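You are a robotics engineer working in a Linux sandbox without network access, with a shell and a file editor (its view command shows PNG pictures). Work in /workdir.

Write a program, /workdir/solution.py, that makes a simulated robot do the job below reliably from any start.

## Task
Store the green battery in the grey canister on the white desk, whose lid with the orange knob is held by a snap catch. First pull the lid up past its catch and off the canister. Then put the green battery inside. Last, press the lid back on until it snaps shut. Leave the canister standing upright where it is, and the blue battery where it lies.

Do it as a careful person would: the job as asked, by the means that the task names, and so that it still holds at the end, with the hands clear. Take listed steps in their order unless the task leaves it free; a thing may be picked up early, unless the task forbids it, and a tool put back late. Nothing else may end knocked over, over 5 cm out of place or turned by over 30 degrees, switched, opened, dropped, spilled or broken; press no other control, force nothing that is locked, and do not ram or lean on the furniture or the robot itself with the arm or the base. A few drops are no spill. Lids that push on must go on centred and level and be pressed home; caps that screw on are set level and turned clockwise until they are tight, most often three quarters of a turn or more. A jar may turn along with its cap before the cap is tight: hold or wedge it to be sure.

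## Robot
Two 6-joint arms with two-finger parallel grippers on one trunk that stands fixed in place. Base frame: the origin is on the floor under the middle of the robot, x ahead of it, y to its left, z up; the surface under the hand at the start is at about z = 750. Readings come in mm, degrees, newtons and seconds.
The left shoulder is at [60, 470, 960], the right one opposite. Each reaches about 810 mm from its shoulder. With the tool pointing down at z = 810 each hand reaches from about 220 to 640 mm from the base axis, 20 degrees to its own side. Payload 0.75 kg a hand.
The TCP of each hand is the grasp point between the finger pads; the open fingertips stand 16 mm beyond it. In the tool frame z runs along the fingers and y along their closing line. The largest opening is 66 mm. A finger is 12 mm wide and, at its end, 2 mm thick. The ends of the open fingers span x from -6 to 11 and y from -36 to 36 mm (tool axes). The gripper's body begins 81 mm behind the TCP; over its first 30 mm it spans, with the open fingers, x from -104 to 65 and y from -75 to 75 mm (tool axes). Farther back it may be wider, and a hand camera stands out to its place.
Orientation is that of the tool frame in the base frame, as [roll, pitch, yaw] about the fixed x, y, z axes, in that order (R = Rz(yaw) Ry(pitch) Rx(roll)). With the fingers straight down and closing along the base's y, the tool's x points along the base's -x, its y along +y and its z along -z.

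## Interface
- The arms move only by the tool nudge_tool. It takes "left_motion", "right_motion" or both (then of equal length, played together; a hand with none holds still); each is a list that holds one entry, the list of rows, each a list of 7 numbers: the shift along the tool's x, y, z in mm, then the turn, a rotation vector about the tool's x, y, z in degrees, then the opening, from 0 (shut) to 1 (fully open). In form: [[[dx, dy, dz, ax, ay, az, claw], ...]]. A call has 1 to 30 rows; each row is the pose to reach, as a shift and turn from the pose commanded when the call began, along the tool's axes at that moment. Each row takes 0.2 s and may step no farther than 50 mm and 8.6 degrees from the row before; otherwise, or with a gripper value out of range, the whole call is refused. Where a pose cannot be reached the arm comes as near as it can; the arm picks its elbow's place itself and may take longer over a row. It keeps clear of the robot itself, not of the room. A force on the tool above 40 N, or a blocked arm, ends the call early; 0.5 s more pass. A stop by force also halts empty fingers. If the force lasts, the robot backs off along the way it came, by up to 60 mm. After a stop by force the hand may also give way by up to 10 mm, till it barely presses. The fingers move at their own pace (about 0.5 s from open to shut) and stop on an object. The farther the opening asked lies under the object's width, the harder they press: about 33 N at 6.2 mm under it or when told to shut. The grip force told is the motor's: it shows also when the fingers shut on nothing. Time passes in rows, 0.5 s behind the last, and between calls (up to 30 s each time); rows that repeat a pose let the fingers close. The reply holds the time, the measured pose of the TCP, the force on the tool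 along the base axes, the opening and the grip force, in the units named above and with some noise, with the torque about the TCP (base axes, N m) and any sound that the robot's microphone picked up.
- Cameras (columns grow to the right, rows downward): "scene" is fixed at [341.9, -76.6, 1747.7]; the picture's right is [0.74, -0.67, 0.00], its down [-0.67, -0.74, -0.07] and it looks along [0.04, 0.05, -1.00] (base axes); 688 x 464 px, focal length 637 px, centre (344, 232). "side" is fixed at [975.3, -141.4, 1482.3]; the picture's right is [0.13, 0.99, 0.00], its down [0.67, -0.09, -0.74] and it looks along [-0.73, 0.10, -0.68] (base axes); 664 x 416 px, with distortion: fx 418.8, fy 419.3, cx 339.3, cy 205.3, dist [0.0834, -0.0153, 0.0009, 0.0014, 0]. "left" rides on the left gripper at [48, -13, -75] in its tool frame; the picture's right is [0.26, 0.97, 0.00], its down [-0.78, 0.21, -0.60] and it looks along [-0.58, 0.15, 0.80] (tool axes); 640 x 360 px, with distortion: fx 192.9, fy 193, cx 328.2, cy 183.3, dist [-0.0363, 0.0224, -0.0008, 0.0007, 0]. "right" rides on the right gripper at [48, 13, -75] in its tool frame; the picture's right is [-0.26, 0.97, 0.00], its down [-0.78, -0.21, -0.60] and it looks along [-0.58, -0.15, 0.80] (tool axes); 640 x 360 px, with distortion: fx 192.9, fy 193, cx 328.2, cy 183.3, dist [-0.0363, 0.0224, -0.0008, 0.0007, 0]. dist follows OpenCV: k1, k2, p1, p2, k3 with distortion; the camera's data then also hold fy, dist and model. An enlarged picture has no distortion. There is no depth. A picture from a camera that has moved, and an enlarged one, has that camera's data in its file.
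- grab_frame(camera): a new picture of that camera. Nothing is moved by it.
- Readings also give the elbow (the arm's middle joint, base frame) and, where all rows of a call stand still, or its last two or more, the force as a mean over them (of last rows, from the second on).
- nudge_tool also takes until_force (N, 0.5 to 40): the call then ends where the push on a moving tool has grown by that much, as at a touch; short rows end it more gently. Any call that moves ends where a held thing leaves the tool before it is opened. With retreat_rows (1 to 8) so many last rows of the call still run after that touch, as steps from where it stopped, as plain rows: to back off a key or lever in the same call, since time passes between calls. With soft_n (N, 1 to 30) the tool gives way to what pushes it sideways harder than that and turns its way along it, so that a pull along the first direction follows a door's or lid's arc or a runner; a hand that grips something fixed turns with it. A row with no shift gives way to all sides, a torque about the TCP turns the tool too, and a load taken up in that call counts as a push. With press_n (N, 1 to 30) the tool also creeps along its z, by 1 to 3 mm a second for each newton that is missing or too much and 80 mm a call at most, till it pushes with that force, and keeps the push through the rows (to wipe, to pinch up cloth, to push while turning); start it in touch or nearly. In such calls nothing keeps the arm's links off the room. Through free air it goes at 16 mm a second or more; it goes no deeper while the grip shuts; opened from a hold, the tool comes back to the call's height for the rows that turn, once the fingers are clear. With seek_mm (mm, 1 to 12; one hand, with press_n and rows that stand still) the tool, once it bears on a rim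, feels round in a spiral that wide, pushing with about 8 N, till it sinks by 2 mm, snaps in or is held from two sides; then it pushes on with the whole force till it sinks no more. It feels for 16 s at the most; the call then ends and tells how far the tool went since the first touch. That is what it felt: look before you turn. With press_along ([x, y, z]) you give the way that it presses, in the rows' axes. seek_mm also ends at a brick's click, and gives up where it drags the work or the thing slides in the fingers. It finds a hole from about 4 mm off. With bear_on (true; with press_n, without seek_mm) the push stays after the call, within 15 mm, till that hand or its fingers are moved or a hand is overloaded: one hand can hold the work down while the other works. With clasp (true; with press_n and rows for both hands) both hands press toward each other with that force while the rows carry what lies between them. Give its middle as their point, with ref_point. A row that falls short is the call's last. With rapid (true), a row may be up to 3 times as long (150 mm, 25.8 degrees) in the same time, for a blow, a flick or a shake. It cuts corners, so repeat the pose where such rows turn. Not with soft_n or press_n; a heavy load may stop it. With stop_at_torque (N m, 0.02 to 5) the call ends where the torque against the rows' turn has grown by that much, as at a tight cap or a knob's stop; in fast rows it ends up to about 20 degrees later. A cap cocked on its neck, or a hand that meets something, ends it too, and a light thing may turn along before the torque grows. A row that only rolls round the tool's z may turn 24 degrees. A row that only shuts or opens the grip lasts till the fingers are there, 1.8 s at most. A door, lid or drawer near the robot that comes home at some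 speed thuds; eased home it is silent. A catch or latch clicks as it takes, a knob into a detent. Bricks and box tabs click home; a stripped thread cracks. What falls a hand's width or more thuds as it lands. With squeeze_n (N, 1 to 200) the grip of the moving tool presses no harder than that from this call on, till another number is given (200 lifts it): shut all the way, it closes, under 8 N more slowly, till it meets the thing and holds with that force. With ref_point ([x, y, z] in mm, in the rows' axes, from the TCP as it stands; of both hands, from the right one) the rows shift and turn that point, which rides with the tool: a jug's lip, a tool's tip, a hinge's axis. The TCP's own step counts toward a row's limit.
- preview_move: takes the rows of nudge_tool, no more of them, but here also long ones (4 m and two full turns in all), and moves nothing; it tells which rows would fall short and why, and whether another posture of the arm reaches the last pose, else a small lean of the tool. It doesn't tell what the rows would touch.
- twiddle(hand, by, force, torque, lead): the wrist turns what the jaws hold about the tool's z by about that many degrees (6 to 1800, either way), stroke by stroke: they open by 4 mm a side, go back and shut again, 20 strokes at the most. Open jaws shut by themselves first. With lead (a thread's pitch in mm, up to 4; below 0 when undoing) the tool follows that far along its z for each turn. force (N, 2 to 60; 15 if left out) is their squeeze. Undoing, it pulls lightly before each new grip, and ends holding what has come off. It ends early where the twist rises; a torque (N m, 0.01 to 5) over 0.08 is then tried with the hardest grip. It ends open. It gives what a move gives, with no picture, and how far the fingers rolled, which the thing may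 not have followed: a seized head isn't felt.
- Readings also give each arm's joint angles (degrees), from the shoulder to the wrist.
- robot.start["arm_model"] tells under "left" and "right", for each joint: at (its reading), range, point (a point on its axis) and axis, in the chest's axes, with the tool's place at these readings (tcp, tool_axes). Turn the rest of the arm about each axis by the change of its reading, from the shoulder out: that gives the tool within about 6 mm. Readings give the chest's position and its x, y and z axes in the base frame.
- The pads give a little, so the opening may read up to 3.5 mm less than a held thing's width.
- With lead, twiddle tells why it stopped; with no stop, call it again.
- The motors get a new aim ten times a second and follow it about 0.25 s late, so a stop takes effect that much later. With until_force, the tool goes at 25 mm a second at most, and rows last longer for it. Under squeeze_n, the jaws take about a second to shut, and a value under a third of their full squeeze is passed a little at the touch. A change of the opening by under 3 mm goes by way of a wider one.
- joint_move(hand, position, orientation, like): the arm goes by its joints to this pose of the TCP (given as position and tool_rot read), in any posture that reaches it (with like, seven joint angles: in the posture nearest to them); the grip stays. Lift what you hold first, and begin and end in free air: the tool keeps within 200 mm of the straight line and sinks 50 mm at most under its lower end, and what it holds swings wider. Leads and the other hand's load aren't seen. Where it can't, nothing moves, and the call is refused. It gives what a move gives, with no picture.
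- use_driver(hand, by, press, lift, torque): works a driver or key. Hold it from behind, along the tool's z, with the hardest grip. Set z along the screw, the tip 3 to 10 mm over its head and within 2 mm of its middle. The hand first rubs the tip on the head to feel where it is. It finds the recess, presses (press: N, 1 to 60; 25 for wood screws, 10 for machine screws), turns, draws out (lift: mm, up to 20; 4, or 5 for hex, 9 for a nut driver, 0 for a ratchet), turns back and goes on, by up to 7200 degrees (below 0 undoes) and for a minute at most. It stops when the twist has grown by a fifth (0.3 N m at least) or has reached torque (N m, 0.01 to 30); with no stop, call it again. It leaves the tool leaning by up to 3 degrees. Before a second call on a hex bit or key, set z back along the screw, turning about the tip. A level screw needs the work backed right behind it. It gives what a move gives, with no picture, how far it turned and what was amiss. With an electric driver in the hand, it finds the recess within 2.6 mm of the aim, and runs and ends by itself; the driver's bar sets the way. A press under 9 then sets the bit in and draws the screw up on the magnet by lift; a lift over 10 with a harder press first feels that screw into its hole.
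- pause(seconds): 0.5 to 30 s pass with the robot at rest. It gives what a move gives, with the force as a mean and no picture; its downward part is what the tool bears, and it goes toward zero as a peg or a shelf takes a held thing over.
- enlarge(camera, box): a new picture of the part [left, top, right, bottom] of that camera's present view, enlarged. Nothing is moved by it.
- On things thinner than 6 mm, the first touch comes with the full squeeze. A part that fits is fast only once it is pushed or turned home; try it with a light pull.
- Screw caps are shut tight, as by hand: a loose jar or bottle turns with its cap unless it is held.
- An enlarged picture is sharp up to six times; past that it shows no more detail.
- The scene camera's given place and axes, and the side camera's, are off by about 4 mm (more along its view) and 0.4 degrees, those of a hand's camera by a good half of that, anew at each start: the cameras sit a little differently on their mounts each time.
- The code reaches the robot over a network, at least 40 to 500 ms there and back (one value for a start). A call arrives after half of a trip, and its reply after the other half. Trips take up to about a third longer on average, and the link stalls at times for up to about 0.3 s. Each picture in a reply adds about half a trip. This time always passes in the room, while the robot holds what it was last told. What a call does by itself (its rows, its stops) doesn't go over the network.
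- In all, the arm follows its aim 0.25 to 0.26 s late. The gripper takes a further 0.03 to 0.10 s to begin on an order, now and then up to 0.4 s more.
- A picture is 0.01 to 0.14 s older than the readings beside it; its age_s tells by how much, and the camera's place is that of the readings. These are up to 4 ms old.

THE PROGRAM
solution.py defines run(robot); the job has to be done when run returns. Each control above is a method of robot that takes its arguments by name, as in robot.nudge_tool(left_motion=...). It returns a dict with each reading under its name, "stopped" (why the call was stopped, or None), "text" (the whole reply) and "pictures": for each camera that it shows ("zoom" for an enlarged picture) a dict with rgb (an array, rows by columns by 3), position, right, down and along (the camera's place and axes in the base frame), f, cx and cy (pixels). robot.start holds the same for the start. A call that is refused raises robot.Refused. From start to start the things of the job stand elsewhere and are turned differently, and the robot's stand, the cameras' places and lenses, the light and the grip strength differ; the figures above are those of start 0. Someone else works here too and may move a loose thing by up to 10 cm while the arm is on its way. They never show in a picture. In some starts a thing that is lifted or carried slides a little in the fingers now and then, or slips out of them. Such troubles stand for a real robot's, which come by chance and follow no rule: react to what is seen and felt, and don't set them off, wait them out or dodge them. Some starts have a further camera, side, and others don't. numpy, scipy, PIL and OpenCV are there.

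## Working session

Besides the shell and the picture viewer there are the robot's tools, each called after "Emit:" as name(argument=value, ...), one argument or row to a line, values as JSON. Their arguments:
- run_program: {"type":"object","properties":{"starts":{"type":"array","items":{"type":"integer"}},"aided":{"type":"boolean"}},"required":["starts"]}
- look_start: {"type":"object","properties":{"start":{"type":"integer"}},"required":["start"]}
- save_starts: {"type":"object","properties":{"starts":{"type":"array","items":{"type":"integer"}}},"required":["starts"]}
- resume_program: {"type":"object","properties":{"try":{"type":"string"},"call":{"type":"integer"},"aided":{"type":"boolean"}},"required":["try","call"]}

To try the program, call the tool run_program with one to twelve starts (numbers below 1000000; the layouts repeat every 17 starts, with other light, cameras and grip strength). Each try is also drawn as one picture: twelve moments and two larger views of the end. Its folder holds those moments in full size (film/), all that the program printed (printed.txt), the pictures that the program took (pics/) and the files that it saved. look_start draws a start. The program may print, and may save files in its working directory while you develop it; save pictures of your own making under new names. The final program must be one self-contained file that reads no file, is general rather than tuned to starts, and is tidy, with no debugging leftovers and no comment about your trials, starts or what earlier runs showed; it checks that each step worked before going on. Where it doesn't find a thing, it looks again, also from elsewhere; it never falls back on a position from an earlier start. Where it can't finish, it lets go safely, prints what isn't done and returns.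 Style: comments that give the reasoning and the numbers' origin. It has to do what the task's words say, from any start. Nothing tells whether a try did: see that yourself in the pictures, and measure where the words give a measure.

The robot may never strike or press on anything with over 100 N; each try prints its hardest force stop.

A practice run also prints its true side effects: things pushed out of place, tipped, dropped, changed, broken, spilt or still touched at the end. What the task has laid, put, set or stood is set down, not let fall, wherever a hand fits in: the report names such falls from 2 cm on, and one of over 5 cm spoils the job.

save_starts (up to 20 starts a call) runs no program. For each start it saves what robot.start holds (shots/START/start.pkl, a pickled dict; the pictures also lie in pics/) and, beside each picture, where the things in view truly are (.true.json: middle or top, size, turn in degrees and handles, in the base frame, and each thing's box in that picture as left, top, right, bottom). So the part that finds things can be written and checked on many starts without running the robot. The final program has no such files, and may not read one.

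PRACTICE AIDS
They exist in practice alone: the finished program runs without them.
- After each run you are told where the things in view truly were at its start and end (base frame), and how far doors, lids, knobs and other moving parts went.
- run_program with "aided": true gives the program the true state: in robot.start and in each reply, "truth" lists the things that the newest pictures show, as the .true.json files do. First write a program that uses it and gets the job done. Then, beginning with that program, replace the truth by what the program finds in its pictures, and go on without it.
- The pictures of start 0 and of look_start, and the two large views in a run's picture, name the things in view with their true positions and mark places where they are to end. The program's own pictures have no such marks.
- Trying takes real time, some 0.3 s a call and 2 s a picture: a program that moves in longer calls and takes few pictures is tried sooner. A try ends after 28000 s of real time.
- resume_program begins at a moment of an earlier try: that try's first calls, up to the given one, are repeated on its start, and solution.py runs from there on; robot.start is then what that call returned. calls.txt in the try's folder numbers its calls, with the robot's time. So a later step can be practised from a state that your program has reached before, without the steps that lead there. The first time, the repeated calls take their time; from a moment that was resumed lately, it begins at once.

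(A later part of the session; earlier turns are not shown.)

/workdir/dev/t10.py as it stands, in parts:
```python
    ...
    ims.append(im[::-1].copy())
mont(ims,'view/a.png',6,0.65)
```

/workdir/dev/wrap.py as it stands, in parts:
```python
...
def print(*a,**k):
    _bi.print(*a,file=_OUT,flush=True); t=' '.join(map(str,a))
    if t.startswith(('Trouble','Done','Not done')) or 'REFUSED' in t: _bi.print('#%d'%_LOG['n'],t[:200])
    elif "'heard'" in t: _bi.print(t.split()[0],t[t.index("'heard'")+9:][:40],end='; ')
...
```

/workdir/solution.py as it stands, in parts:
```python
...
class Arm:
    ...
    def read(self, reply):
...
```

Emit:
run_program(
  starts=[900001,901003,902005,903007,904009,905011,906013,907015,908017,909019,910021,911023],
)

```text
start 900001: the program ran to its end; ended at 292 s after 207 calls; force stops 0; side effects: none; picture: runs/054_start900001/film.png
truly, at the start (base frame, mm): canister middle [383.0, -63.0, 817.0], turned 47.0 degrees; aa battery middle [562.0, 39.0, 757.0], turned -162.0 degrees; lid middle [383.0, -63.0, 893.0], turned 47.0 degrees; aa battery middle [338.0, -165.0, 757.0], turned -45.0 degrees
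truly, at the end (base frame, mm): canister middle [380.0, -61.0, 817.0], turned 47.0 degrees; aa battery middle [383.0, -58.0, 761.0], turned -122.0 degrees; lid middle [380.0, -61.0, 893.0], turned 47.0 degrees; aa battery middle [338.0, -165.0, 757.0], turned -45.0 degrees
truly, parts that move: ctrl key slides from 0 (shut) to 2 (open) mm: -0 at the start, -0 to -0 on the way, -0 at the end
Done: the green battery is in the canister and the lid has snapped shut.

start 901003: the program ran to its end; ended at 215 s after 126 calls; force stops 0; side effects: none; picture: runs/054_start901003/film.png
truly, at the start (base frame, mm): canister middle [236.0, 65.0, 817.0], turned -177.0 degrees; aa battery middle [308.0, 289.0, 757.0], turned 76.0 degrees; lid middle [236.0, 65.0, 893.0], turned -177.0 degrees
truly, at the end (base frame, mm): canister middle [238.0, 63.0, 817.0], turned -176.0 degrees; aa battery middle [240.0, 65.0, 779.0], turned -102.0 degrees; lid middle [237.0, 63.0, 892.0], turned -176.0 degrees
truly, parts that move: ctrl key slides from 0 (shut) to 2 (open) mm: -0 at the start, -0 to -0 on the way, -0 at the end; shift key slides from 0 (shut) to 2 (open) mm: -0 at the start, -0 to -0 on the way, -0 at the end; caps key slides from 0 (shut) to 2 (open) mm: -0 at the start, -0 to -0 on the way, -0 at the end; tab key slides from 0 (shut) to 2 (open) mm: -0 at the start, -0 to -0 on the way, -0 at the end; esc key slides from 0 (shut) to 2 (open) mm: -0 at the start, -0 to -0 on the way, -0 at the end; alt key slides from 0 (shut) to 2 (open) mm: -0 at the start, -0 to -0 on the way, -0 at the end; letter a key slides from 0 (shut) to 2 (open) mm: -0 at the start, -0 to -0 on the way, -0 at the end; one key slides from 0 (shut)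 to 2 (open) mm: -0 at the start, -0 to -0 on the way, -0 at the end
Done: the green battery is in the canister and the lid has snapped shut.

start 902005: the program ran to its end; ended at 199 s after 125 calls; force stops 0; side effects: none; picture: runs/054_start902005/film.png
truly, at the start (base frame, mm): canister middle [296.0, -7.0, 817.0], turned -35.0 degrees; aa battery middle [587.0, -41.0, 757.0], turned 15.0 degrees; lid middle [296.0, -7.0, 893.0], turned -35.0 degrees; aa battery middle [246.0, -207.0, 757.0], turned -45.0 degrees
truly, at the end (base frame, mm): canister middle [299.0, -7.0, 817.0], turned -36.0 degrees; aa battery middle [297.0, -8.0, 761.0], turned 64.0 degrees; aa battery middle [246.0, -207.0, 757.0], turned -45.0 degrees; lid middle [299.0, -7.0, 892.0], turned -35.0 degrees
Done: the green battery is in the canister and the lid has snapped shut.

start 903007: the program ran to its end; ended at 178 s after 125 calls; force stops 0; side effects: none; picture: runs/054_start903007/film.png
truly, at the start (base frame, mm): canister middle [294.0, -88.0, 817.0], turned 63.0 degrees; aa battery middle [521.0, 36.0, 757.0], turned -81.0 degrees; lid middle [294.0, -88.0, 893.0], turned 63.0 degrees; aa battery middle [231.0, -192.0, 757.0], turned -45.0 degrees
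truly, at the end (base frame, mm): canister middle [293.0, -83.0, 817.0], turned 64.0 degrees; aa battery middle [295.0, -83.0, 761.0], turned -120.0 degrees; lid middle [293.0, -83.0, 893.0], turned 63.0 degrees; aa battery middle [231.0, -192.0, 757.0], turned -45.0 degrees
Done: the green battery is in the canister and the lid has snapped shut.

start 904009: the program ran to its end; ended at 215 s after 167 calls; force stops 0; side effects: none; picture: runs/054_start904009/film.png
truly, at the start (base frame, mm): canister middle [433.0, -62.0, 817.0], turned -67.0 degrees; aa battery middle [592.0, -67.0, 757.0], turned -172.0 degrees; lid middle [433.0, -62.0, 893.0], turned -67.0 degrees; aa battery middle [259.0, -290.0, 757.0], turned -45.0 degrees
truly, at the end (base frame, mm): canister middle [434.0, -60.0, 817.0], turned -67.0 degrees; aa battery middle [437.0, -54.0, 761.0], turned -128.0 degrees; aa battery middle [259.0, -290.0, 757.0], turned -45.0 degrees; lid middle [434.0, -60.0, 893.0], turned -67.0 degrees
truly, parts that move: ctrl key slides from 0 (shut) to 2 (open) mm: -0 at the start, -0 to -0 on the way, -0 at the end; shift key slides from 0 (shut) to 2 (open) mm: -0 at the start, -0 to -0 on the way, -0 at the end; caps key slides from 0 (shut) to 2 (open) mm: -0 at the start, -0 to -0 on the way, -0 at the end; tab key slides from 0 (shut) to 2 (open) mm: -0 at the start, -0 to -0 on the way, -0 at the end; esc key slides from 0 (shut) to 2 (open) mm: -0 at the start, -0 to -0 on the way, -0 at the end; alt key slides from 0 (shut) to 2 (open) mm: -0 at the start, -0 to -0 on the way, -0 at the end; one key slides from 0 (shut) to 2 (open) mm: -0 at the start, -0 to -0 on the way, -0 at the end; letter a key slides from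 0 (shut) to 2 (open) mm: -0 at the start, -0 to -0 on the way, -0 at the end
Trouble: the battery has slid in the fingers.
Done: the green battery is in the canister and the lid has snapped shut.

start 905011: the program ran to its end; ended at 165 s after 132 calls; force stops 0; side effects: none; picture: runs/054_start905011/film.png
truly, at the start (base frame, mm): canister middle [358.0, -113.0, 817.0], turned -139.0 degrees; aa battery middle [632.0, -138.0, 757.0], turned -7.0 degrees; lid middle [358.0, -113.0, 893.0], turned -139.0 degrees; aa battery middle [353.0, -243.0, 757.0], turned -45.0 degrees
truly, at the end (base frame, mm): canister middle [364.0, -111.0, 817.0], turned -138.0 degrees; aa battery middle [347.0, -109.0, 761.0], turned 57.0 degrees; lid middle [363.0, -111.0, 892.0], turned -141.0 degrees; aa battery middle [353.0, -243.0, 757.0], turned -45.0 degrees
truly, parts that move: ctrl key slides from 0 (shut) to 2 (open) mm: -0 at the start, -0 to -0 on the way, -0 at the end; shift key slides from 0 (shut) to 2 (open) mm: -0 at the start, -0 to -0 on the way, -0 at the end; caps key slides from 0 (shut) to 2 (open) mm: -0 at the start, -0 to -0 on the way, -0 at the end; alt key slides from 0 (shut) to 2 (open) mm: -0 at the start, -0 to -0 on the way, -0 at the end; tab key slides from 0 (shut) to 2 (open) mm: -0 at the start, -0 to -0 on the way, -0 at the end; esc key slides from 0 (shut) to 2 (open) mm: -0 at the start, -0 to -0 on the way, -0 at the end; letter z key slides from 0 (shut) to 2 (open) mm: -0 at the start, -0 to -0 on the way, -0 at the end; letter a key slides from 0 (shut) to 2 (open) mm: -0 at the start, -0 to -0 on the way, -0 at the end
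Done: the green battery is in the canister and the lid has snapped shut.

start 906013: the program ran to its end; ended at 229 s after 158 calls; force stops 0; side effects: none; picture: runs/054_start906013/film.png
truly, at the start (base frame, mm): canister middle [327.0, -106.0, 817.0], turned 113.0 degrees; aa battery middle [452.0, -33.0, 757.0], turned -112.0 degrees; lid middle [327.0, -106.0, 893.0], turned 113.0 degrees; aa battery middle [258.0, -244.0, 757.0], turned -45.0 degrees
truly, at the end (base frame, mm): canister middle [329.0, -105.0, 817.0], turned 113.0 degrees; aa battery middle [321.0, -116.0, 779.0], turned 124.0 degrees; lid middle [329.0, -105.0, 893.0], turned 115.0 degrees; aa battery middle [258.0, -244.0, 757.0], turned -45.0 degrees
truly, parts that move: ctrl key slides from 0 (shut) to 2 (open) mm: -0 at the start, -0 to -0 on the way, -0 at the end; shift key slides from 0 (shut) to 2 (open) mm: -0 at the start, -0 to -0 on the way, -0 at the end; caps key slides from 0 (shut) to 2 (open) mm: -0 at the start, -0 to -0 on the way, -0 at the end
Done: the green battery is in the canister and the lid has snapped shut.

start 907015: the program ran to its end; ended at 164 s after 129 calls; force stops 0; side effects: none; picture: runs/054_start907015/film.png
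truly, at the start (base frame, mm): canister middle [313.0, -38.0, 817.0], turned 88.0 degrees; aa battery middle [525.0, -17.0, 757.0], turned 67.0 degrees; lid middle [313.0, -38.0, 893.0], turned 88.0 degrees; aa battery middle [233.0, -264.0, 757.0], turned -45.0 degrees
truly, at the end (base frame, mm): canister middle [313.0, -38.0, 817.0], turned 87.0 degrees; aa battery middle [317.0, -33.0, 761.0], turned 57.0 degrees; aa battery middle [233.0, -264.0, 757.0], turned -45.0 degrees; lid middle [313.0, -38.0, 893.0], turned 89.0 degrees
truly, parts that move: ctrl key slides from 0 (shut) to 2 (open) mm: -0 at the start, -0 to -0 on the way, -0 at the end; alt key slides from 0 (shut) to 2 (open) mm: -0 at the start, -0 to -0 on the way, -0 at the end; caps key slides from 0 (shut) to 2 (open) mm: -0 at the start, -0 to -0 on the way, -0 at the end; tab key slides from 0 (shut) to 2 (open) mm: -0 at the start, -0 to -0 on the way, -0 at the end; esc key slides from 0 (shut) to 2 (open) mm: -0 at the start, -0 to -0 on the way, -0 at the end
Done: the green battery is in the canister and the lid has snapped shut.

start 908017: the program ran to its end; ended at 158 s after 121 calls; force stops 0; side effects: none; picture: runs/054_start908017/film.png
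truly, at the start (base frame, mm): canister middle [328.0, -89.0, 817.0], turned 129.0 degrees; aa battery middle [518.0, -49.0, 757.0], turned 111.0 degrees; lid middle [328.0, -89.0, 893.0], turned 129.0 degrees; aa battery middle [328.0, -246.0, 757.0], turned -45.0 degrees
truly, at the end (base frame, mm): canister middle [332.0, -88.0, 817.0], turned 129.0 degrees; aa battery middle [333.0, -82.0, 761.0], turned 57.0 degrees; lid middle [332.0, -88.0, 893.0], turned 130.0 degrees; aa battery middle [328.0, -246.0, 757.0], turned -45.0 degrees
truly, parts that move: ctrl key slides from 0 (shut) to 2 (open) mm: -0 at the start, -0 to -0 on the way, -0 at the end; shift key slides from 0 (shut) to 2 (open) mm: -0 at the start, -0 to -0 on the way, -0 at the end; caps key slides from 0 (shut) to 2 (open) mm: -0 at the start, -0 to -0 on the way, -0 at the end; tab key slides from 0 (shut) to 2 (open) mm: -0 at the start, -0 to -0 on the way, -0 at the end; esc key slides from 0 (shut) to 2 (open) mm: -0 at the start, -0 to -0 on the way, -0 at the end; alt key slides from 0 (shut) to 2 (open) mm: -0 at the start, -0 to -0 on the way, -0 at the end; letter a key slides from 0 (shut) to 2 (open) mm: -0 at the start, -0 to -0 on the way, -0 at the end; one key slides from 0 (shut) to 2 (open) mm: -0 at the start, -0 to -0 on the way, -0 at the end
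Done: the green battery is in the canister and the lid has snapped shut.

start 909019: the program ran to its end; ended at 213 s after 133 calls; force stops 0; side effects: none; picture: runs/054_start909019/film.png
truly, at the start (base frame, mm): canister middle [337.0, 0.0, 817.0], turned 5.0 degrees; aa battery middle [547.0, 20.0, 757.0], turned -176.0 degrees; lid middle [337.0, 0.0, 893.0], turned 5.0 degrees; aa battery middle [333.0, -169.0, 757.0], turned -45.0 degrees
truly, at the end (base frame, mm): canister middle [339.0, 5.0, 817.0], turned 5.0 degrees; aa battery middle [336.0, 9.0, 761.0], turned 118.0 degrees; lid middle [339.0, 5.0, 893.0], turned 5.0 degrees; aa battery middle [333.0, -169.0, 757.0], turned -45.0 degrees
truly, parts that move: ctrl key slides from 0 (shut) to 2 (open) mm: -0 at the start, -0 to -0 on the way, -0 at the end; esc key slides from 0 (shut) to 2 (open) mm: -0 at the start, -0 to -0 on the way, -0 at the end; caps key slides from 0 (shut) to 2 (open) mm: -0 at the start, -0 to -0 on the way, -0 at the end; tab key slides from 0 (shut) to 2 (open) mm: -0 at the start, -0 to -0 on the way, -0 at the end; shift key slides from 0 (shut) to 2 (open) mm: -0 at the start, -0 to -0 on the way, -0 at the end; one key slides from 0 (shut) to 2 (open) mm: -0 at the start, -0 to -0 on the way, -0 at the end; letter q key slides from 0 (shut) to 2 (open) mm: -0 at the start, -0 to -0 on the way, -0 at the end; letter a key slides from 0 (shut) to 2 (open) mm: -0 at the start, -0 to -0 on the way, -0 at the end
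Done: the green battery is in the canister and the lid has snapped shut.

start 910021: the program ran to its end; ended at 281 s after 191 calls; force stops 0; side effects: none; picture: runs/054_start910021/film.png
truly, at the start (base frame, mm): canister middle [333.0, 5.0, 817.0], turned -14.0 degrees; aa battery middle [496.0, -79.0, 757.0], turned -124.0 degrees; lid middle [333.0, 5.0, 893.0], turned -14.0 degrees; aa battery middle [293.0, -209.0, 757.0], turned -45.0 degrees
truly, at the end (base frame, mm): canister middle [334.0, 2.0, 817.0], turned -14.0 degrees; aa battery middle [333.0, 5.0, 761.0], turned -113.0 degrees; aa battery middle [293.0, -209.0, 757.0], turned -45.0 degrees; lid middle [334.0, 2.0, 893.0], turned -14.0 degrees
Trouble: the battery has slid in the fingers.
Trouble: the battery has slid in the fingers.
Done: the green battery is in the canister and the lid has snapped shut.

start 911023: the program ran to its end; ended at 148 s after 120 calls; force stops 0; side effects: none; picture: runs/054_start911023/film.png
truly, at the start (base frame, mm): canister middle [261.0, -76.0, 817.0], turned -109.0 degrees; aa battery middle [494.0, 74.0, 757.0], turned 52.0 degrees; lid middle [261.0, -76.0, 893.0], turned -109.0 degrees; aa battery middle [211.0, -171.0, 757.0], turned -45.0 degrees
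truly, at the end (base frame, mm): canister middle [262.0, -74.0, 817.0], turned -109.0 degrees; aa battery middle [262.0, -70.0, 761.0], turned 60.0 degrees; lid middle [262.0, -74.0, 893.0], turned -109.0 degrees; aa battery middle [211.0, -171.0, 757.0], turned -45.0 degrees
Done: the green battery is in the canister and the lid has snapped shut.
```

```bash
cd /workdir && python3 -c "
a=[900001, 901003, 902005, 903007, 904009, 905011, 906013, 907015, 908017, 909019, 910021, 911023]
b=[912025+1002*k for k in range(12)]
print([x%17 for x in a]); print(b,[x%17 for x in b])"
```

```text
[4, 3, 2, 1, 0, 16, 15, 14, 13, 12, 11, 10]
[912025, 913027, 914029, 915031, 916033, 917035, 918037, 919039, 920041, 921043, 922045, 923047] [9, 8, 7, 6, 5, 4, 3, 2, 1, 0, 16, 15]
```

Emit:
run_program(
  starts=[912025,913027,914029,915031,916033,917035,918037,919039,920041,921043,922045,923047],
)

```text
start 912025: the program ran to its end; ended at 207 s after 130 calls; force stops 0; side effects: none; picture: runs/055_start912025/film.png
truly, at the start (base frame, mm): canister middle [315.0, -18.0, 817.0], turned -149.0 degrees; aa battery middle [557.0, 107.0, 757.0], turned -113.0 degrees; lid middle [315.0, -18.0, 893.0], turned -149.0 degrees; aa battery middle [202.0, -163.0, 757.0], turned -45.0 degrees
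truly, at the end (base frame, mm): canister middle [314.0, -14.0, 817.0], turned -149.0 degrees; aa battery middle [319.0, -13.0, 761.0], turned -68.0 degrees; aa battery middle [202.0, -163.0, 757.0], turned -45.0 degrees; lid middle [314.0, -14.0, 893.0], turned -149.0 degrees
Done: the green battery is in the canister and the lid has snapped shut.

start 913027: the program ran to its end; ended at 199 s after 147 calls; force stops 0; side effects: none; picture: runs/055_start913027/film.png
truly, at the start (base frame, mm): canister middle [294.0, -86.0, 817.0], turned -98.0 degrees; aa battery middle [488.0, -18.0, 757.0], turned -169.0 degrees; lid middle [294.0, -86.0, 893.0], turned -98.0 degrees; aa battery middle [267.0, -235.0, 757.0], turned -45.0 degrees
truly, at the end (base frame, mm): canister middle [295.0, -83.0, 817.0], turned -97.0 degrees; aa battery middle [293.0, -88.0, 761.0], turned -122.0 degrees; lid middle [295.0, -83.0, 893.0], turned -97.0 degrees; aa battery middle [267.0, -235.0, 757.0], turned -45.0 degrees
truly, parts that move: ctrl key slides from 0 (shut) to 2 (open) mm: -0 at the start, -0 to -0 on the way, -0 at the end
Trouble: the right arm's move ended early: the battery slipped out of the fingers.
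Done: the green battery is in the canister and the lid has snapped shut.

start 914029: the program ran to its end; ended at 157 s after 123 calls; force stops 0; side effects: none; picture: runs/055_start914029/film.png
truly, at the start (base frame, mm): canister middle [352.0, -74.0, 817.0], turned -139.0 degrees; aa battery middle [521.0, -68.0, 757.0], turned 31.0 degrees; lid middle [352.0, -74.0, 893.0], turned -139.0 degrees; aa battery middle [358.0, -318.0, 757.0], turned -45.0 degrees
truly, at the end (base frame, mm): canister middle [355.0, -70.0, 817.0], turned -139.0 degrees; aa battery middle [359.0, -70.0, 761.0], turned 49.0 degrees; lid middle [355.0, -70.0, 893.0], turned -139.0 degrees; aa battery middle [358.0, -318.0, 757.0], turned -45.0 degrees
truly, parts that move: ctrl key slides from 0 (shut) to 2 (open) mm: -0 at the start, -0 to -0 on the way, -0 at the end; shift key slides from 0 (shut) to 2 (open) mm: -0 at the start, -0 to -0 on the way, -0 at the end; caps key slides from 0 (shut) to 2 (open) mm: -0 at the start, -0 to -0 on the way, -0 at the end; tab key slides from 0 (shut) to 2 (open) mm: -0 at the start, -0 to -0 on the way, -0 at the end; esc key slides from 0 (shut) to 2 (open) mm: -0 at the start, -0 to -0 on the way, -0 at the end; alt key slides from 0 (shut) to 2 (open) mm: -0 at the start, -0 to -0 on the way, -0 at the end; letter a key slides from 0 (shut) to 2 (open) mm: -0 at the start, -0 to -0 on the way, -0 at the end; one key slides from 0 (shut) to 2 (open) mm: -0 at the start, -0 to -0 on the way, -0 at the end
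Done: the green battery is in the canister and the lid has snapped shut.

start 915031: the program ran to its end; ended at 228 s after 155 calls; force stops 0; side effects: none; picture: runs/055_start915031/film.png
truly, at the start (base frame, mm): canister middle [469.0, 57.0, 817.0], turned -174.0 degrees; aa battery middle [582.0, 136.0, 757.0], turned 134.0 degrees; lid middle [469.0, 57.0, 893.0], turned -174.0 degrees; aa battery middle [337.0, -166.0, 757.0], turned -45.0 degrees
truly, at the end (base frame, mm): canister middle [472.0, 57.0, 817.0], turned -174.0 degrees; aa battery middle [467.0, 61.0, 761.0], turned 134.0 degrees; aa battery middle [337.0, -166.0, 757.0], turned -45.0 degrees; lid middle [472.0, 57.0, 893.0], turned -177.0 degrees
Trouble: the left arm's move ended early: the lid slipped out of the fingers.
Done: the green battery is in the canister and the lid has snapped shut.

start 916033: the program ran to its end; ended at 181 s after 126 calls; force stops 0; side effects: none; picture: runs/055_start916033/film.png
truly, at the start (base frame, mm): canister middle [327.0, -132.0, 817.0], turned 21.0 degrees; aa battery middle [531.0, -57.0, 757.0], turned -14.0 degrees; lid middle [327.0, -132.0, 893.0], turned 21.0 degrees; aa battery middle [353.0, -313.0, 757.0], turned -45.0 degrees
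truly, at the end (base frame, mm): canister middle [328.0, -125.0, 817.0], turned 22.0 degrees; aa battery middle [325.0, -128.0, 761.0], turned 53.0 degrees; lid middle [328.0, -125.0, 893.0], turned 23.0 degrees; aa battery middle [353.0, -313.0, 757.0], turned -45.0 degrees
truly, parts that move: ctrl key slides from 0 (shut) to 2 (open) mm: -0 at the start, -0 to -0 on the way, -0 at the end; shift key slides from 0 (shut) to 2 (open) mm: -0 at the start, -0 to -0 on the way, -0 at the end; caps key slides from 0 (shut) to 2 (open) mm: -0 at the start, -0 to -0 on the way, -0 at the end; tab key slides from 0 (shut) to 2 (open) mm: -0 at the start, -0 to -0 on the way, -0 at the end; esc key slides from 0 (shut) to 2 (open) mm: -0 at the start, -0 to -0 on the way, -0 at the end; alt key slides from 0 (shut) to 2 (open) mm: -0 at the start, -0 to -0 on the way, -0 at the end; one key slides from 0 (shut) to 2 (open) mm: -0 at the start, -0 to -0 on the way, -0 at the end; letter a key slides from 0 (shut) to 2 (open) mm: -0 at the start, -0 to -0 on the way, -0 at the end
Done: the green battery is in the canister and the lid has snapped shut.

start 917035: the program ran to its end; ended at 313 s after 212 calls; force stops 0; side effects: none; picture: runs/055_start917035/film.png
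truly, at the start (base frame, mm): canister middle [383.0, -63.0, 817.0], turned 47.0 degrees; aa battery middle [562.0, 39.0, 757.0], turned -162.0 degrees; lid middle [383.0, -63.0, 893.0], turned 47.0 degrees; aa battery middle [338.0, -165.0, 757.0], turned -45.0 degrees
truly, at the end (base frame, mm): canister middle [381.0, -54.0, 817.0], turned 48.0 degrees; aa battery middle [378.0, -57.0, 761.0], turned 59.0 degrees; lid middle [381.0, -54.0, 893.0], turned 47.0 degrees; aa battery middle [338.0, -165.0, 757.0], turned -45.0 degrees
truly, parts that move: ctrl key slides from 0 (shut) to 2 (open) mm: -0 at the start, -0 to -0 on the way, -0 at the end; shift key slides from 0 (shut) to 2 (open) mm: -0 at the start, -0 to -0 on the way, -0 at the end; caps key slides from 0 (shut) to 2 (open) mm: -0 at the start, -0 to -0 on the way, -0 at the end; tab key slides from 0 (shut) to 2 (open) mm: -0 at the start, -0 to -0 on the way, -0 at the end; esc key slides from 0 (shut) to 2 (open) mm: -0 at the start, -0 to -0 on the way, -0 at the end; alt key slides from 0 (shut) to 2 (open) mm: -0 at the start, -0 to -0 on the way, -0 at the end; letter a key slides from 0 (shut) to 2 (open) mm: -0 at the start, -0 to -0 on the way, -0 at the end; one key slides from 0 (shut) to 2 (open) mm: -0 at the start, -0 to -0 on the way, -0 at the end
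Done: the green battery is in the canister and the lid has snapped shut.

start 918037: the program ran to its end; ended at 176 s after 122 calls; force stops 0; side effects: none; picture: runs/055_start918037/film.png
truly, at the start (base frame, mm): canister middle [236.0, 65.0, 817.0], turned -177.0 degrees; aa battery middle [308.0, 289.0, 757.0], turned 76.0 degrees; lid middle [236.0, 65.0, 893.0], turned -177.0 degrees
truly, at the end (base frame, mm): canister middle [238.0, 64.0, 817.0], turned -176.0 degrees; aa battery middle [242.0, 67.0, 761.0], turned 112.0 degrees; lid middle [238.0, 64.0, 893.0], turned -176.0 degrees
truly, parts that move: ctrl key slides from 0 (shut) to 2 (open) mm: -0 at the start, -0 to -0 on the way, -0 at the end; shift key slides from 0 (shut) to 2 (open) mm: -0 at the start, -0 to -0 on the way, -0 at the end; caps key slides from 0 (shut) to 2 (open) mm: -0 at the start, -0 to -0 on the way, -0 at the end; tab key slides from 0 (shut) to 2 (open) mm: -0 at the start, -0 to -0 on the way, -0 at the end; esc key slides from 0 (shut) to 2 (open) mm: -0 at the start, -0 to -0 on the way, -0 at the end; alt key slides from 0 (shut) to 2 (open) mm: -0 at the start, -0 to -0 on the way, -0 at the end; one key slides from 0 (shut) to 2 (open) mm: -0 at the start, -0 to -0 on the way, -0 at the end; letter a key slides from 0 (shut) to 2 (open) mm: -0 at the start, -0 to -0 on the way, -0 at the end
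Done: the green battery is in the canister and the lid has snapped shut.

start 919039: the program ran to its end; ended at 207 s after 123 calls; force stops 0; side effects: none; picture: runs/055_start919039/film.png
truly, at the start (base frame, mm): canister middle [296.0, -7.0, 817.0], turned -35.0 degrees; aa battery middle [587.0, -41.0, 757.0], turned 15.0 degrees; lid middle [296.0, -7.0, 893.0], turned -35.0 degrees; aa battery middle [246.0, -207.0, 757.0], turned -45.0 degrees
truly, at the end (base frame, mm): canister middle [291.0, -3.0, 817.0], turned -34.0 degrees; aa battery middle [288.0, -22.0, 761.0], turned 65.0 degrees; aa battery middle [246.0, -207.0, 757.0], turned -45.0 degrees; lid middle [291.0, -4.0, 892.0], turned -34.0 degrees
Done: the green battery is in the canister and the lid has snapped shut.

start 920041: the program ran to its end; ended at 224 s after 129 calls; force stops 0; side effects: none; picture: runs/055_start920041/film.png
truly, at the start (base frame, mm): canister middle [294.0, -88.0, 817.0], turned 63.0 degrees; aa battery middle [521.0, 36.0, 757.0], turned -81.0 degrees; lid middle [294.0, -88.0, 893.0], turned 63.0 degrees; aa battery middle [231.0, -192.0, 757.0], turned -45.0 degrees
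truly, at the end (base frame, mm): canister middle [296.0, -83.0, 817.0], turned 63.0 degrees; aa battery middle [297.0, -79.0, 761.0], turned -119.0 degrees; lid middle [296.0, -83.0, 893.0], turned 63.0 degrees; aa battery middle [231.0, -192.0, 757.0], turned -45.0 degrees
Done: the green battery is in the canister and the lid has snapped shut.

start 921043: the program ran to its end; ended at 255 s after 158 calls; force stops 0; side effects: none; picture: runs/055_start921043/film.png
truly, at the start (base frame, mm): canister middle [433.0, -62.0, 817.0], turned -67.0 degrees; aa battery middle [592.0, -67.0, 757.0], turned -172.0 degrees; lid middle [433.0, -62.0, 893.0], turned -67.0 degrees; aa battery middle [259.0, -290.0, 757.0], turned -45.0 degrees
truly, at the end (base frame, mm): canister middle [435.0, -59.0, 817.0], turned -68.0 degrees; aa battery middle [433.0, -60.0, 761.0], turned -128.0 degrees; aa battery middle [259.0, -290.0, 757.0], turned -45.0 degrees; lid middle [435.0, -59.0, 893.0], turned -68.0 degrees
truly, parts that move: ctrl key slides from 0 (shut) to 2 (open) mm: -0 at the start, -0 to -0 on the way, -0 at the end; shift key slides from 0 (shut) to 2 (open) mm: -0 at the start, -0 to -0 on the way, -0 at the end; caps key slides from 0 (shut) to 2 (open) mm: -0 at the start, -0 to -0 on the way, -0 at the end; tab key slides from 0 (shut) to 2 (open) mm: -0 at the start, -0 to -0 on the way, -0 at the end; esc key slides from 0 (shut) to 2 (open) mm: -0 at the start, -0 to -0 on the way, -0 at the end; one key slides from 0 (shut) to 2 (open) mm: -0 at the start, -0 to -0 on the way, -0 at the end; letter q key slides from 0 (shut) to 2 (open) mm: -0 at the start, -0 to -0 on the way, -0 at the end; letter a key slides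 from 0 (shut) to 2 (open) mm: -0 at the start, -0 to -0 on the way, -0 at the end
Done: the green battery is in the canister and the lid has snapped shut.

start 922045: the program ran to its end; ended at 189 s after 131 calls; force stops 0; side effects: none; picture: runs/055_start922045/film.png
truly, at the start (base frame, mm): canister middle [358.0, -113.0, 817.0], turned -139.0 degrees; aa battery middle [632.0, -138.0, 757.0], turned -7.0 degrees; lid middle [358.0, -113.0, 893.0], turned -139.0 degrees; aa battery middle [353.0, -243.0, 757.0], turned -45.0 degrees
truly, at the end (base frame, mm): canister middle [358.0, -103.0, 817.0], turned -136.0 degrees; aa battery middle [358.0, -98.0, 761.0], turned 57.0 degrees; lid middle [358.0, -103.0, 893.0], turned -138.0 degrees; aa battery middle [353.0, -243.0, 757.0], turned -45.0 degrees
truly, parts that move: ctrl key slides from 0 (shut) to 2 (open) mm: -0 at the start, -0 to -0 on the way, -0 at the end; shift key slides from 0 (shut) to 2 (open) mm: -0 at the start, -0 to -0 on the way, -0 at the end; caps key slides from 0 (shut) to 2 (open) mm: -0 at the start, -0 to -0 on the way, -0 at the end; tab key slides from 0 (shut) to 2 (open) mm: -0 at the start, -0 to -0 on the way, -0 at the end; alt key slides from 0 (shut) to 2 (open) mm: -0 at the start, -0 to -0 on the way, -0 at the end; esc key slides from 0 (shut) to 2 (open) mm: -0 at the start, -0 to -0 on the way, -0 at the end; letter a key slides from 0 (shut) to 2 (open) mm: -0 at the start, -0 to -0 on the way, -0 at the end; letter z key slides from 0 (shut) to 2 (open) mm: -0 at the start, -0 to -0 on the way, -0 at the end
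Done: the green battery is in the canister and the lid has snapped shut.

start 923047: the program ran to its end; ended at 215 s after 165 calls; force stops 0; side effects: none; picture: runs/055_start923047/film.png
truly, at the start (base frame, mm): canister middle [327.0, -106.0, 817.0], turned 113.0 degrees; aa battery middle [452.0, -33.0, 757.0], turned -112.0 degrees; lid middle [327.0, -106.0, 893.0], turned 113.0 degrees; aa battery middle [258.0, -244.0, 757.0], turned -45.0 degrees
truly, at the end (base frame, mm): canister middle [336.0, -107.0, 817.0], turned 113.0 degrees; aa battery middle [328.0, -106.0, 761.0], turned 58.0 degrees; lid middle [335.0, -107.0, 892.0], turned 113.0 degrees; aa battery middle [258.0, -244.0, 757.0], turned -45.0 degrees
truly, parts that move: ctrl key slides from 0 (shut) to 2 (open) mm: -0 at the start, -0 to -0 on the way, -0 at the end; shift key slides from 0 (shut) to 2 (open) mm: -0 at the start, -0 to -0 on the way, -0 at the end; caps key slides from 0 (shut) to 2 (open) mm: -0 at the start, -0 to -0 on the way, -0 at the end
Done: the green battery is in the canister and the lid has snapped shut.
```

View /workdir/runs/054_start910021/film.png

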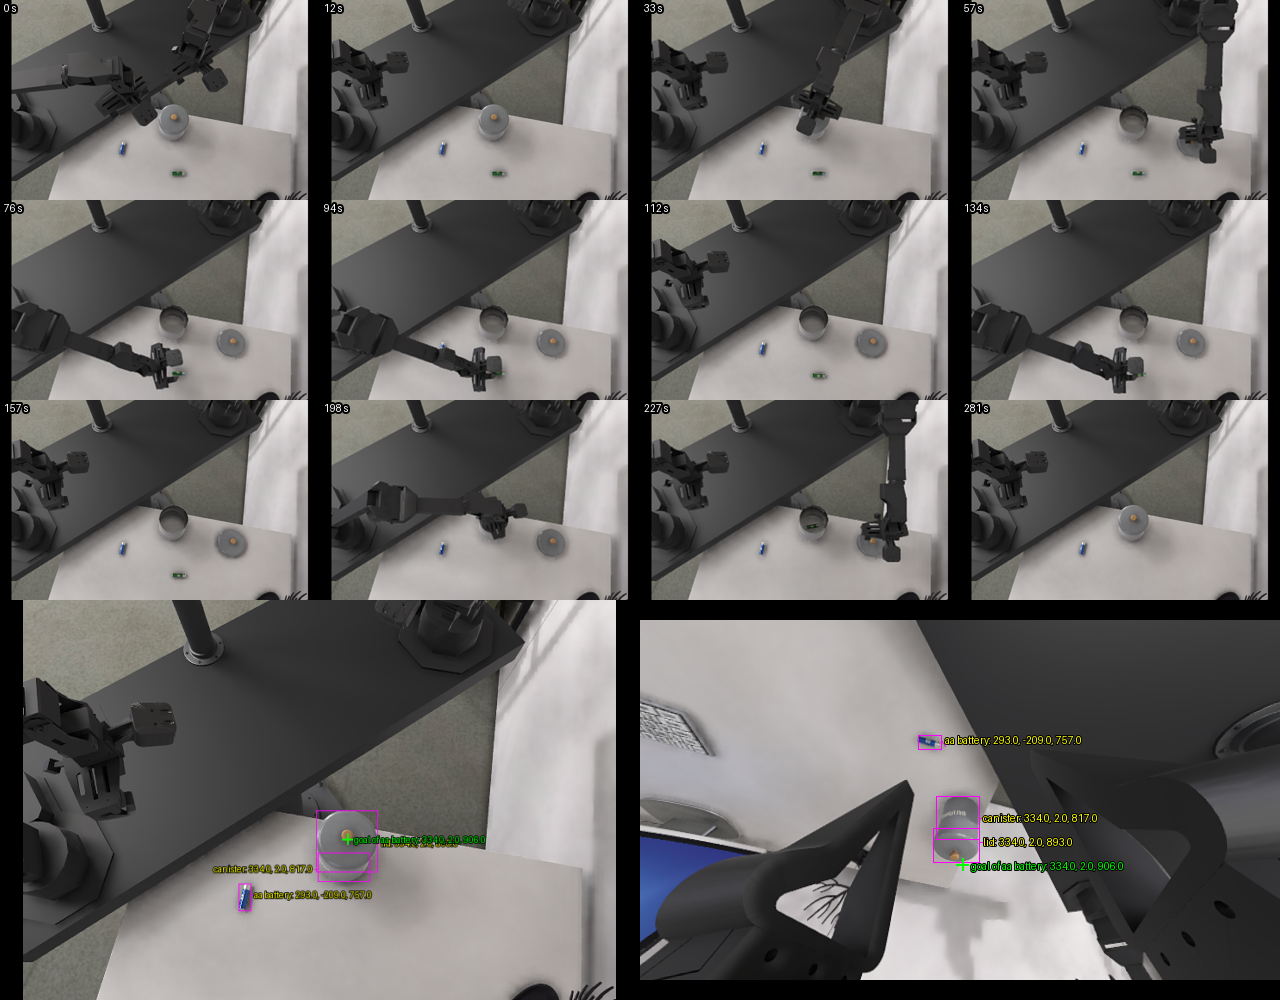

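```bash
cd /workdir && python3 - <<'E'
import cv2,numpy as np
ims=[cv2.imread(f'runs/055_start{s}/film.png')[:600] for s in (913027,915031)]
cv2.imwrite('view/a.png',np.vstack(ims))
import ast,re,collections
src=open('solution.py').read(); t=ast.parse(src)
words=collections.Counter(re.findall(r'[A-Za-z_]\w*',re.sub(r'#.*','',src)))
names=set()
for n in ast.walk(t):
    if isinstance(n,(ast.FunctionDef,ast.ClassDef)): names.add(n.name)
    elif isinstance(n,ast.Name) and isinstance(n.ctx,ast.Store): names.add(n.id)
    elif isinstance(n,ast.Attribute) and isinstance(n.ctx,ast.Store): names.add(n.attr)
    elif isinstance(n,ast.alias): names.add(n.asname or n.name)
print('unused:',[n for n in names if words[n]<2])
E
cmp solution.py dev/final_v5.py && cmp solution.py runs/055_start923047/solution.py && echo same; grep -niE "trial|\btries\b|\brun[s]? \b|layout|start [0-9]|debug|todo|practice" solution.py; grep -n "print(" solution.py; awk 'length>120' solution.py | wc -l
```

```text
unused: ['run', '__matmul__']
same
1661:                print(f"Trouble: {trouble}.")
1668:            print("Not done: " + "; ".join(words for _, words in steps[done:max(done + 1, 3)]) + ".")
1670:    print("Done: the green battery is in the canister and the lid has snapped shut.")
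0
```

View /workdir/view/a.png

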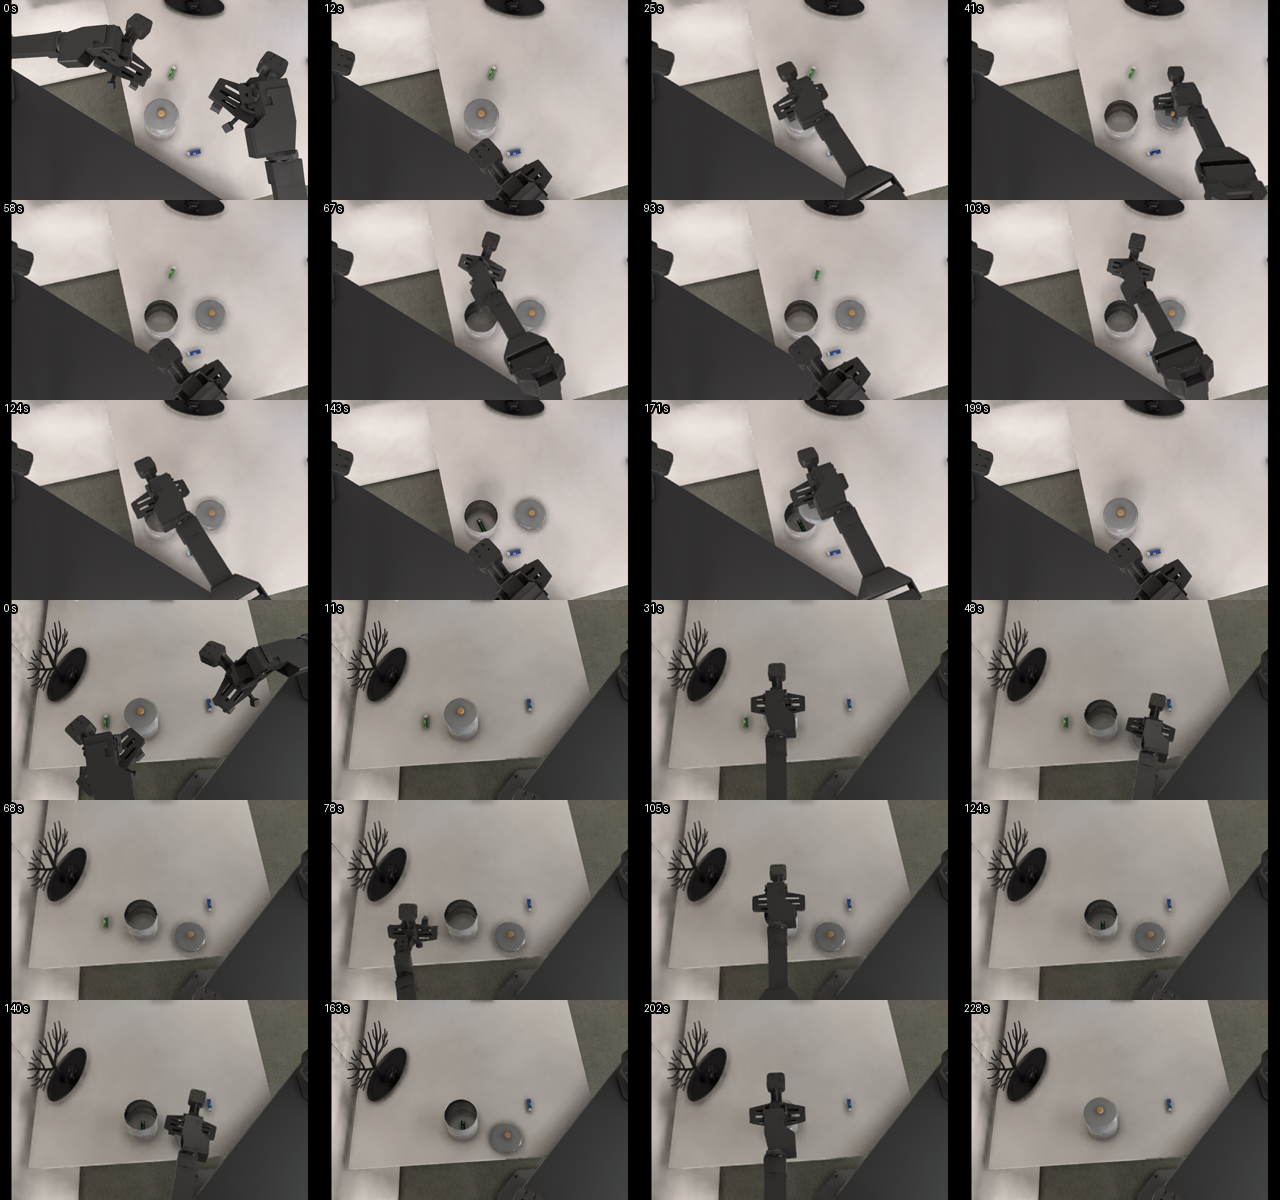

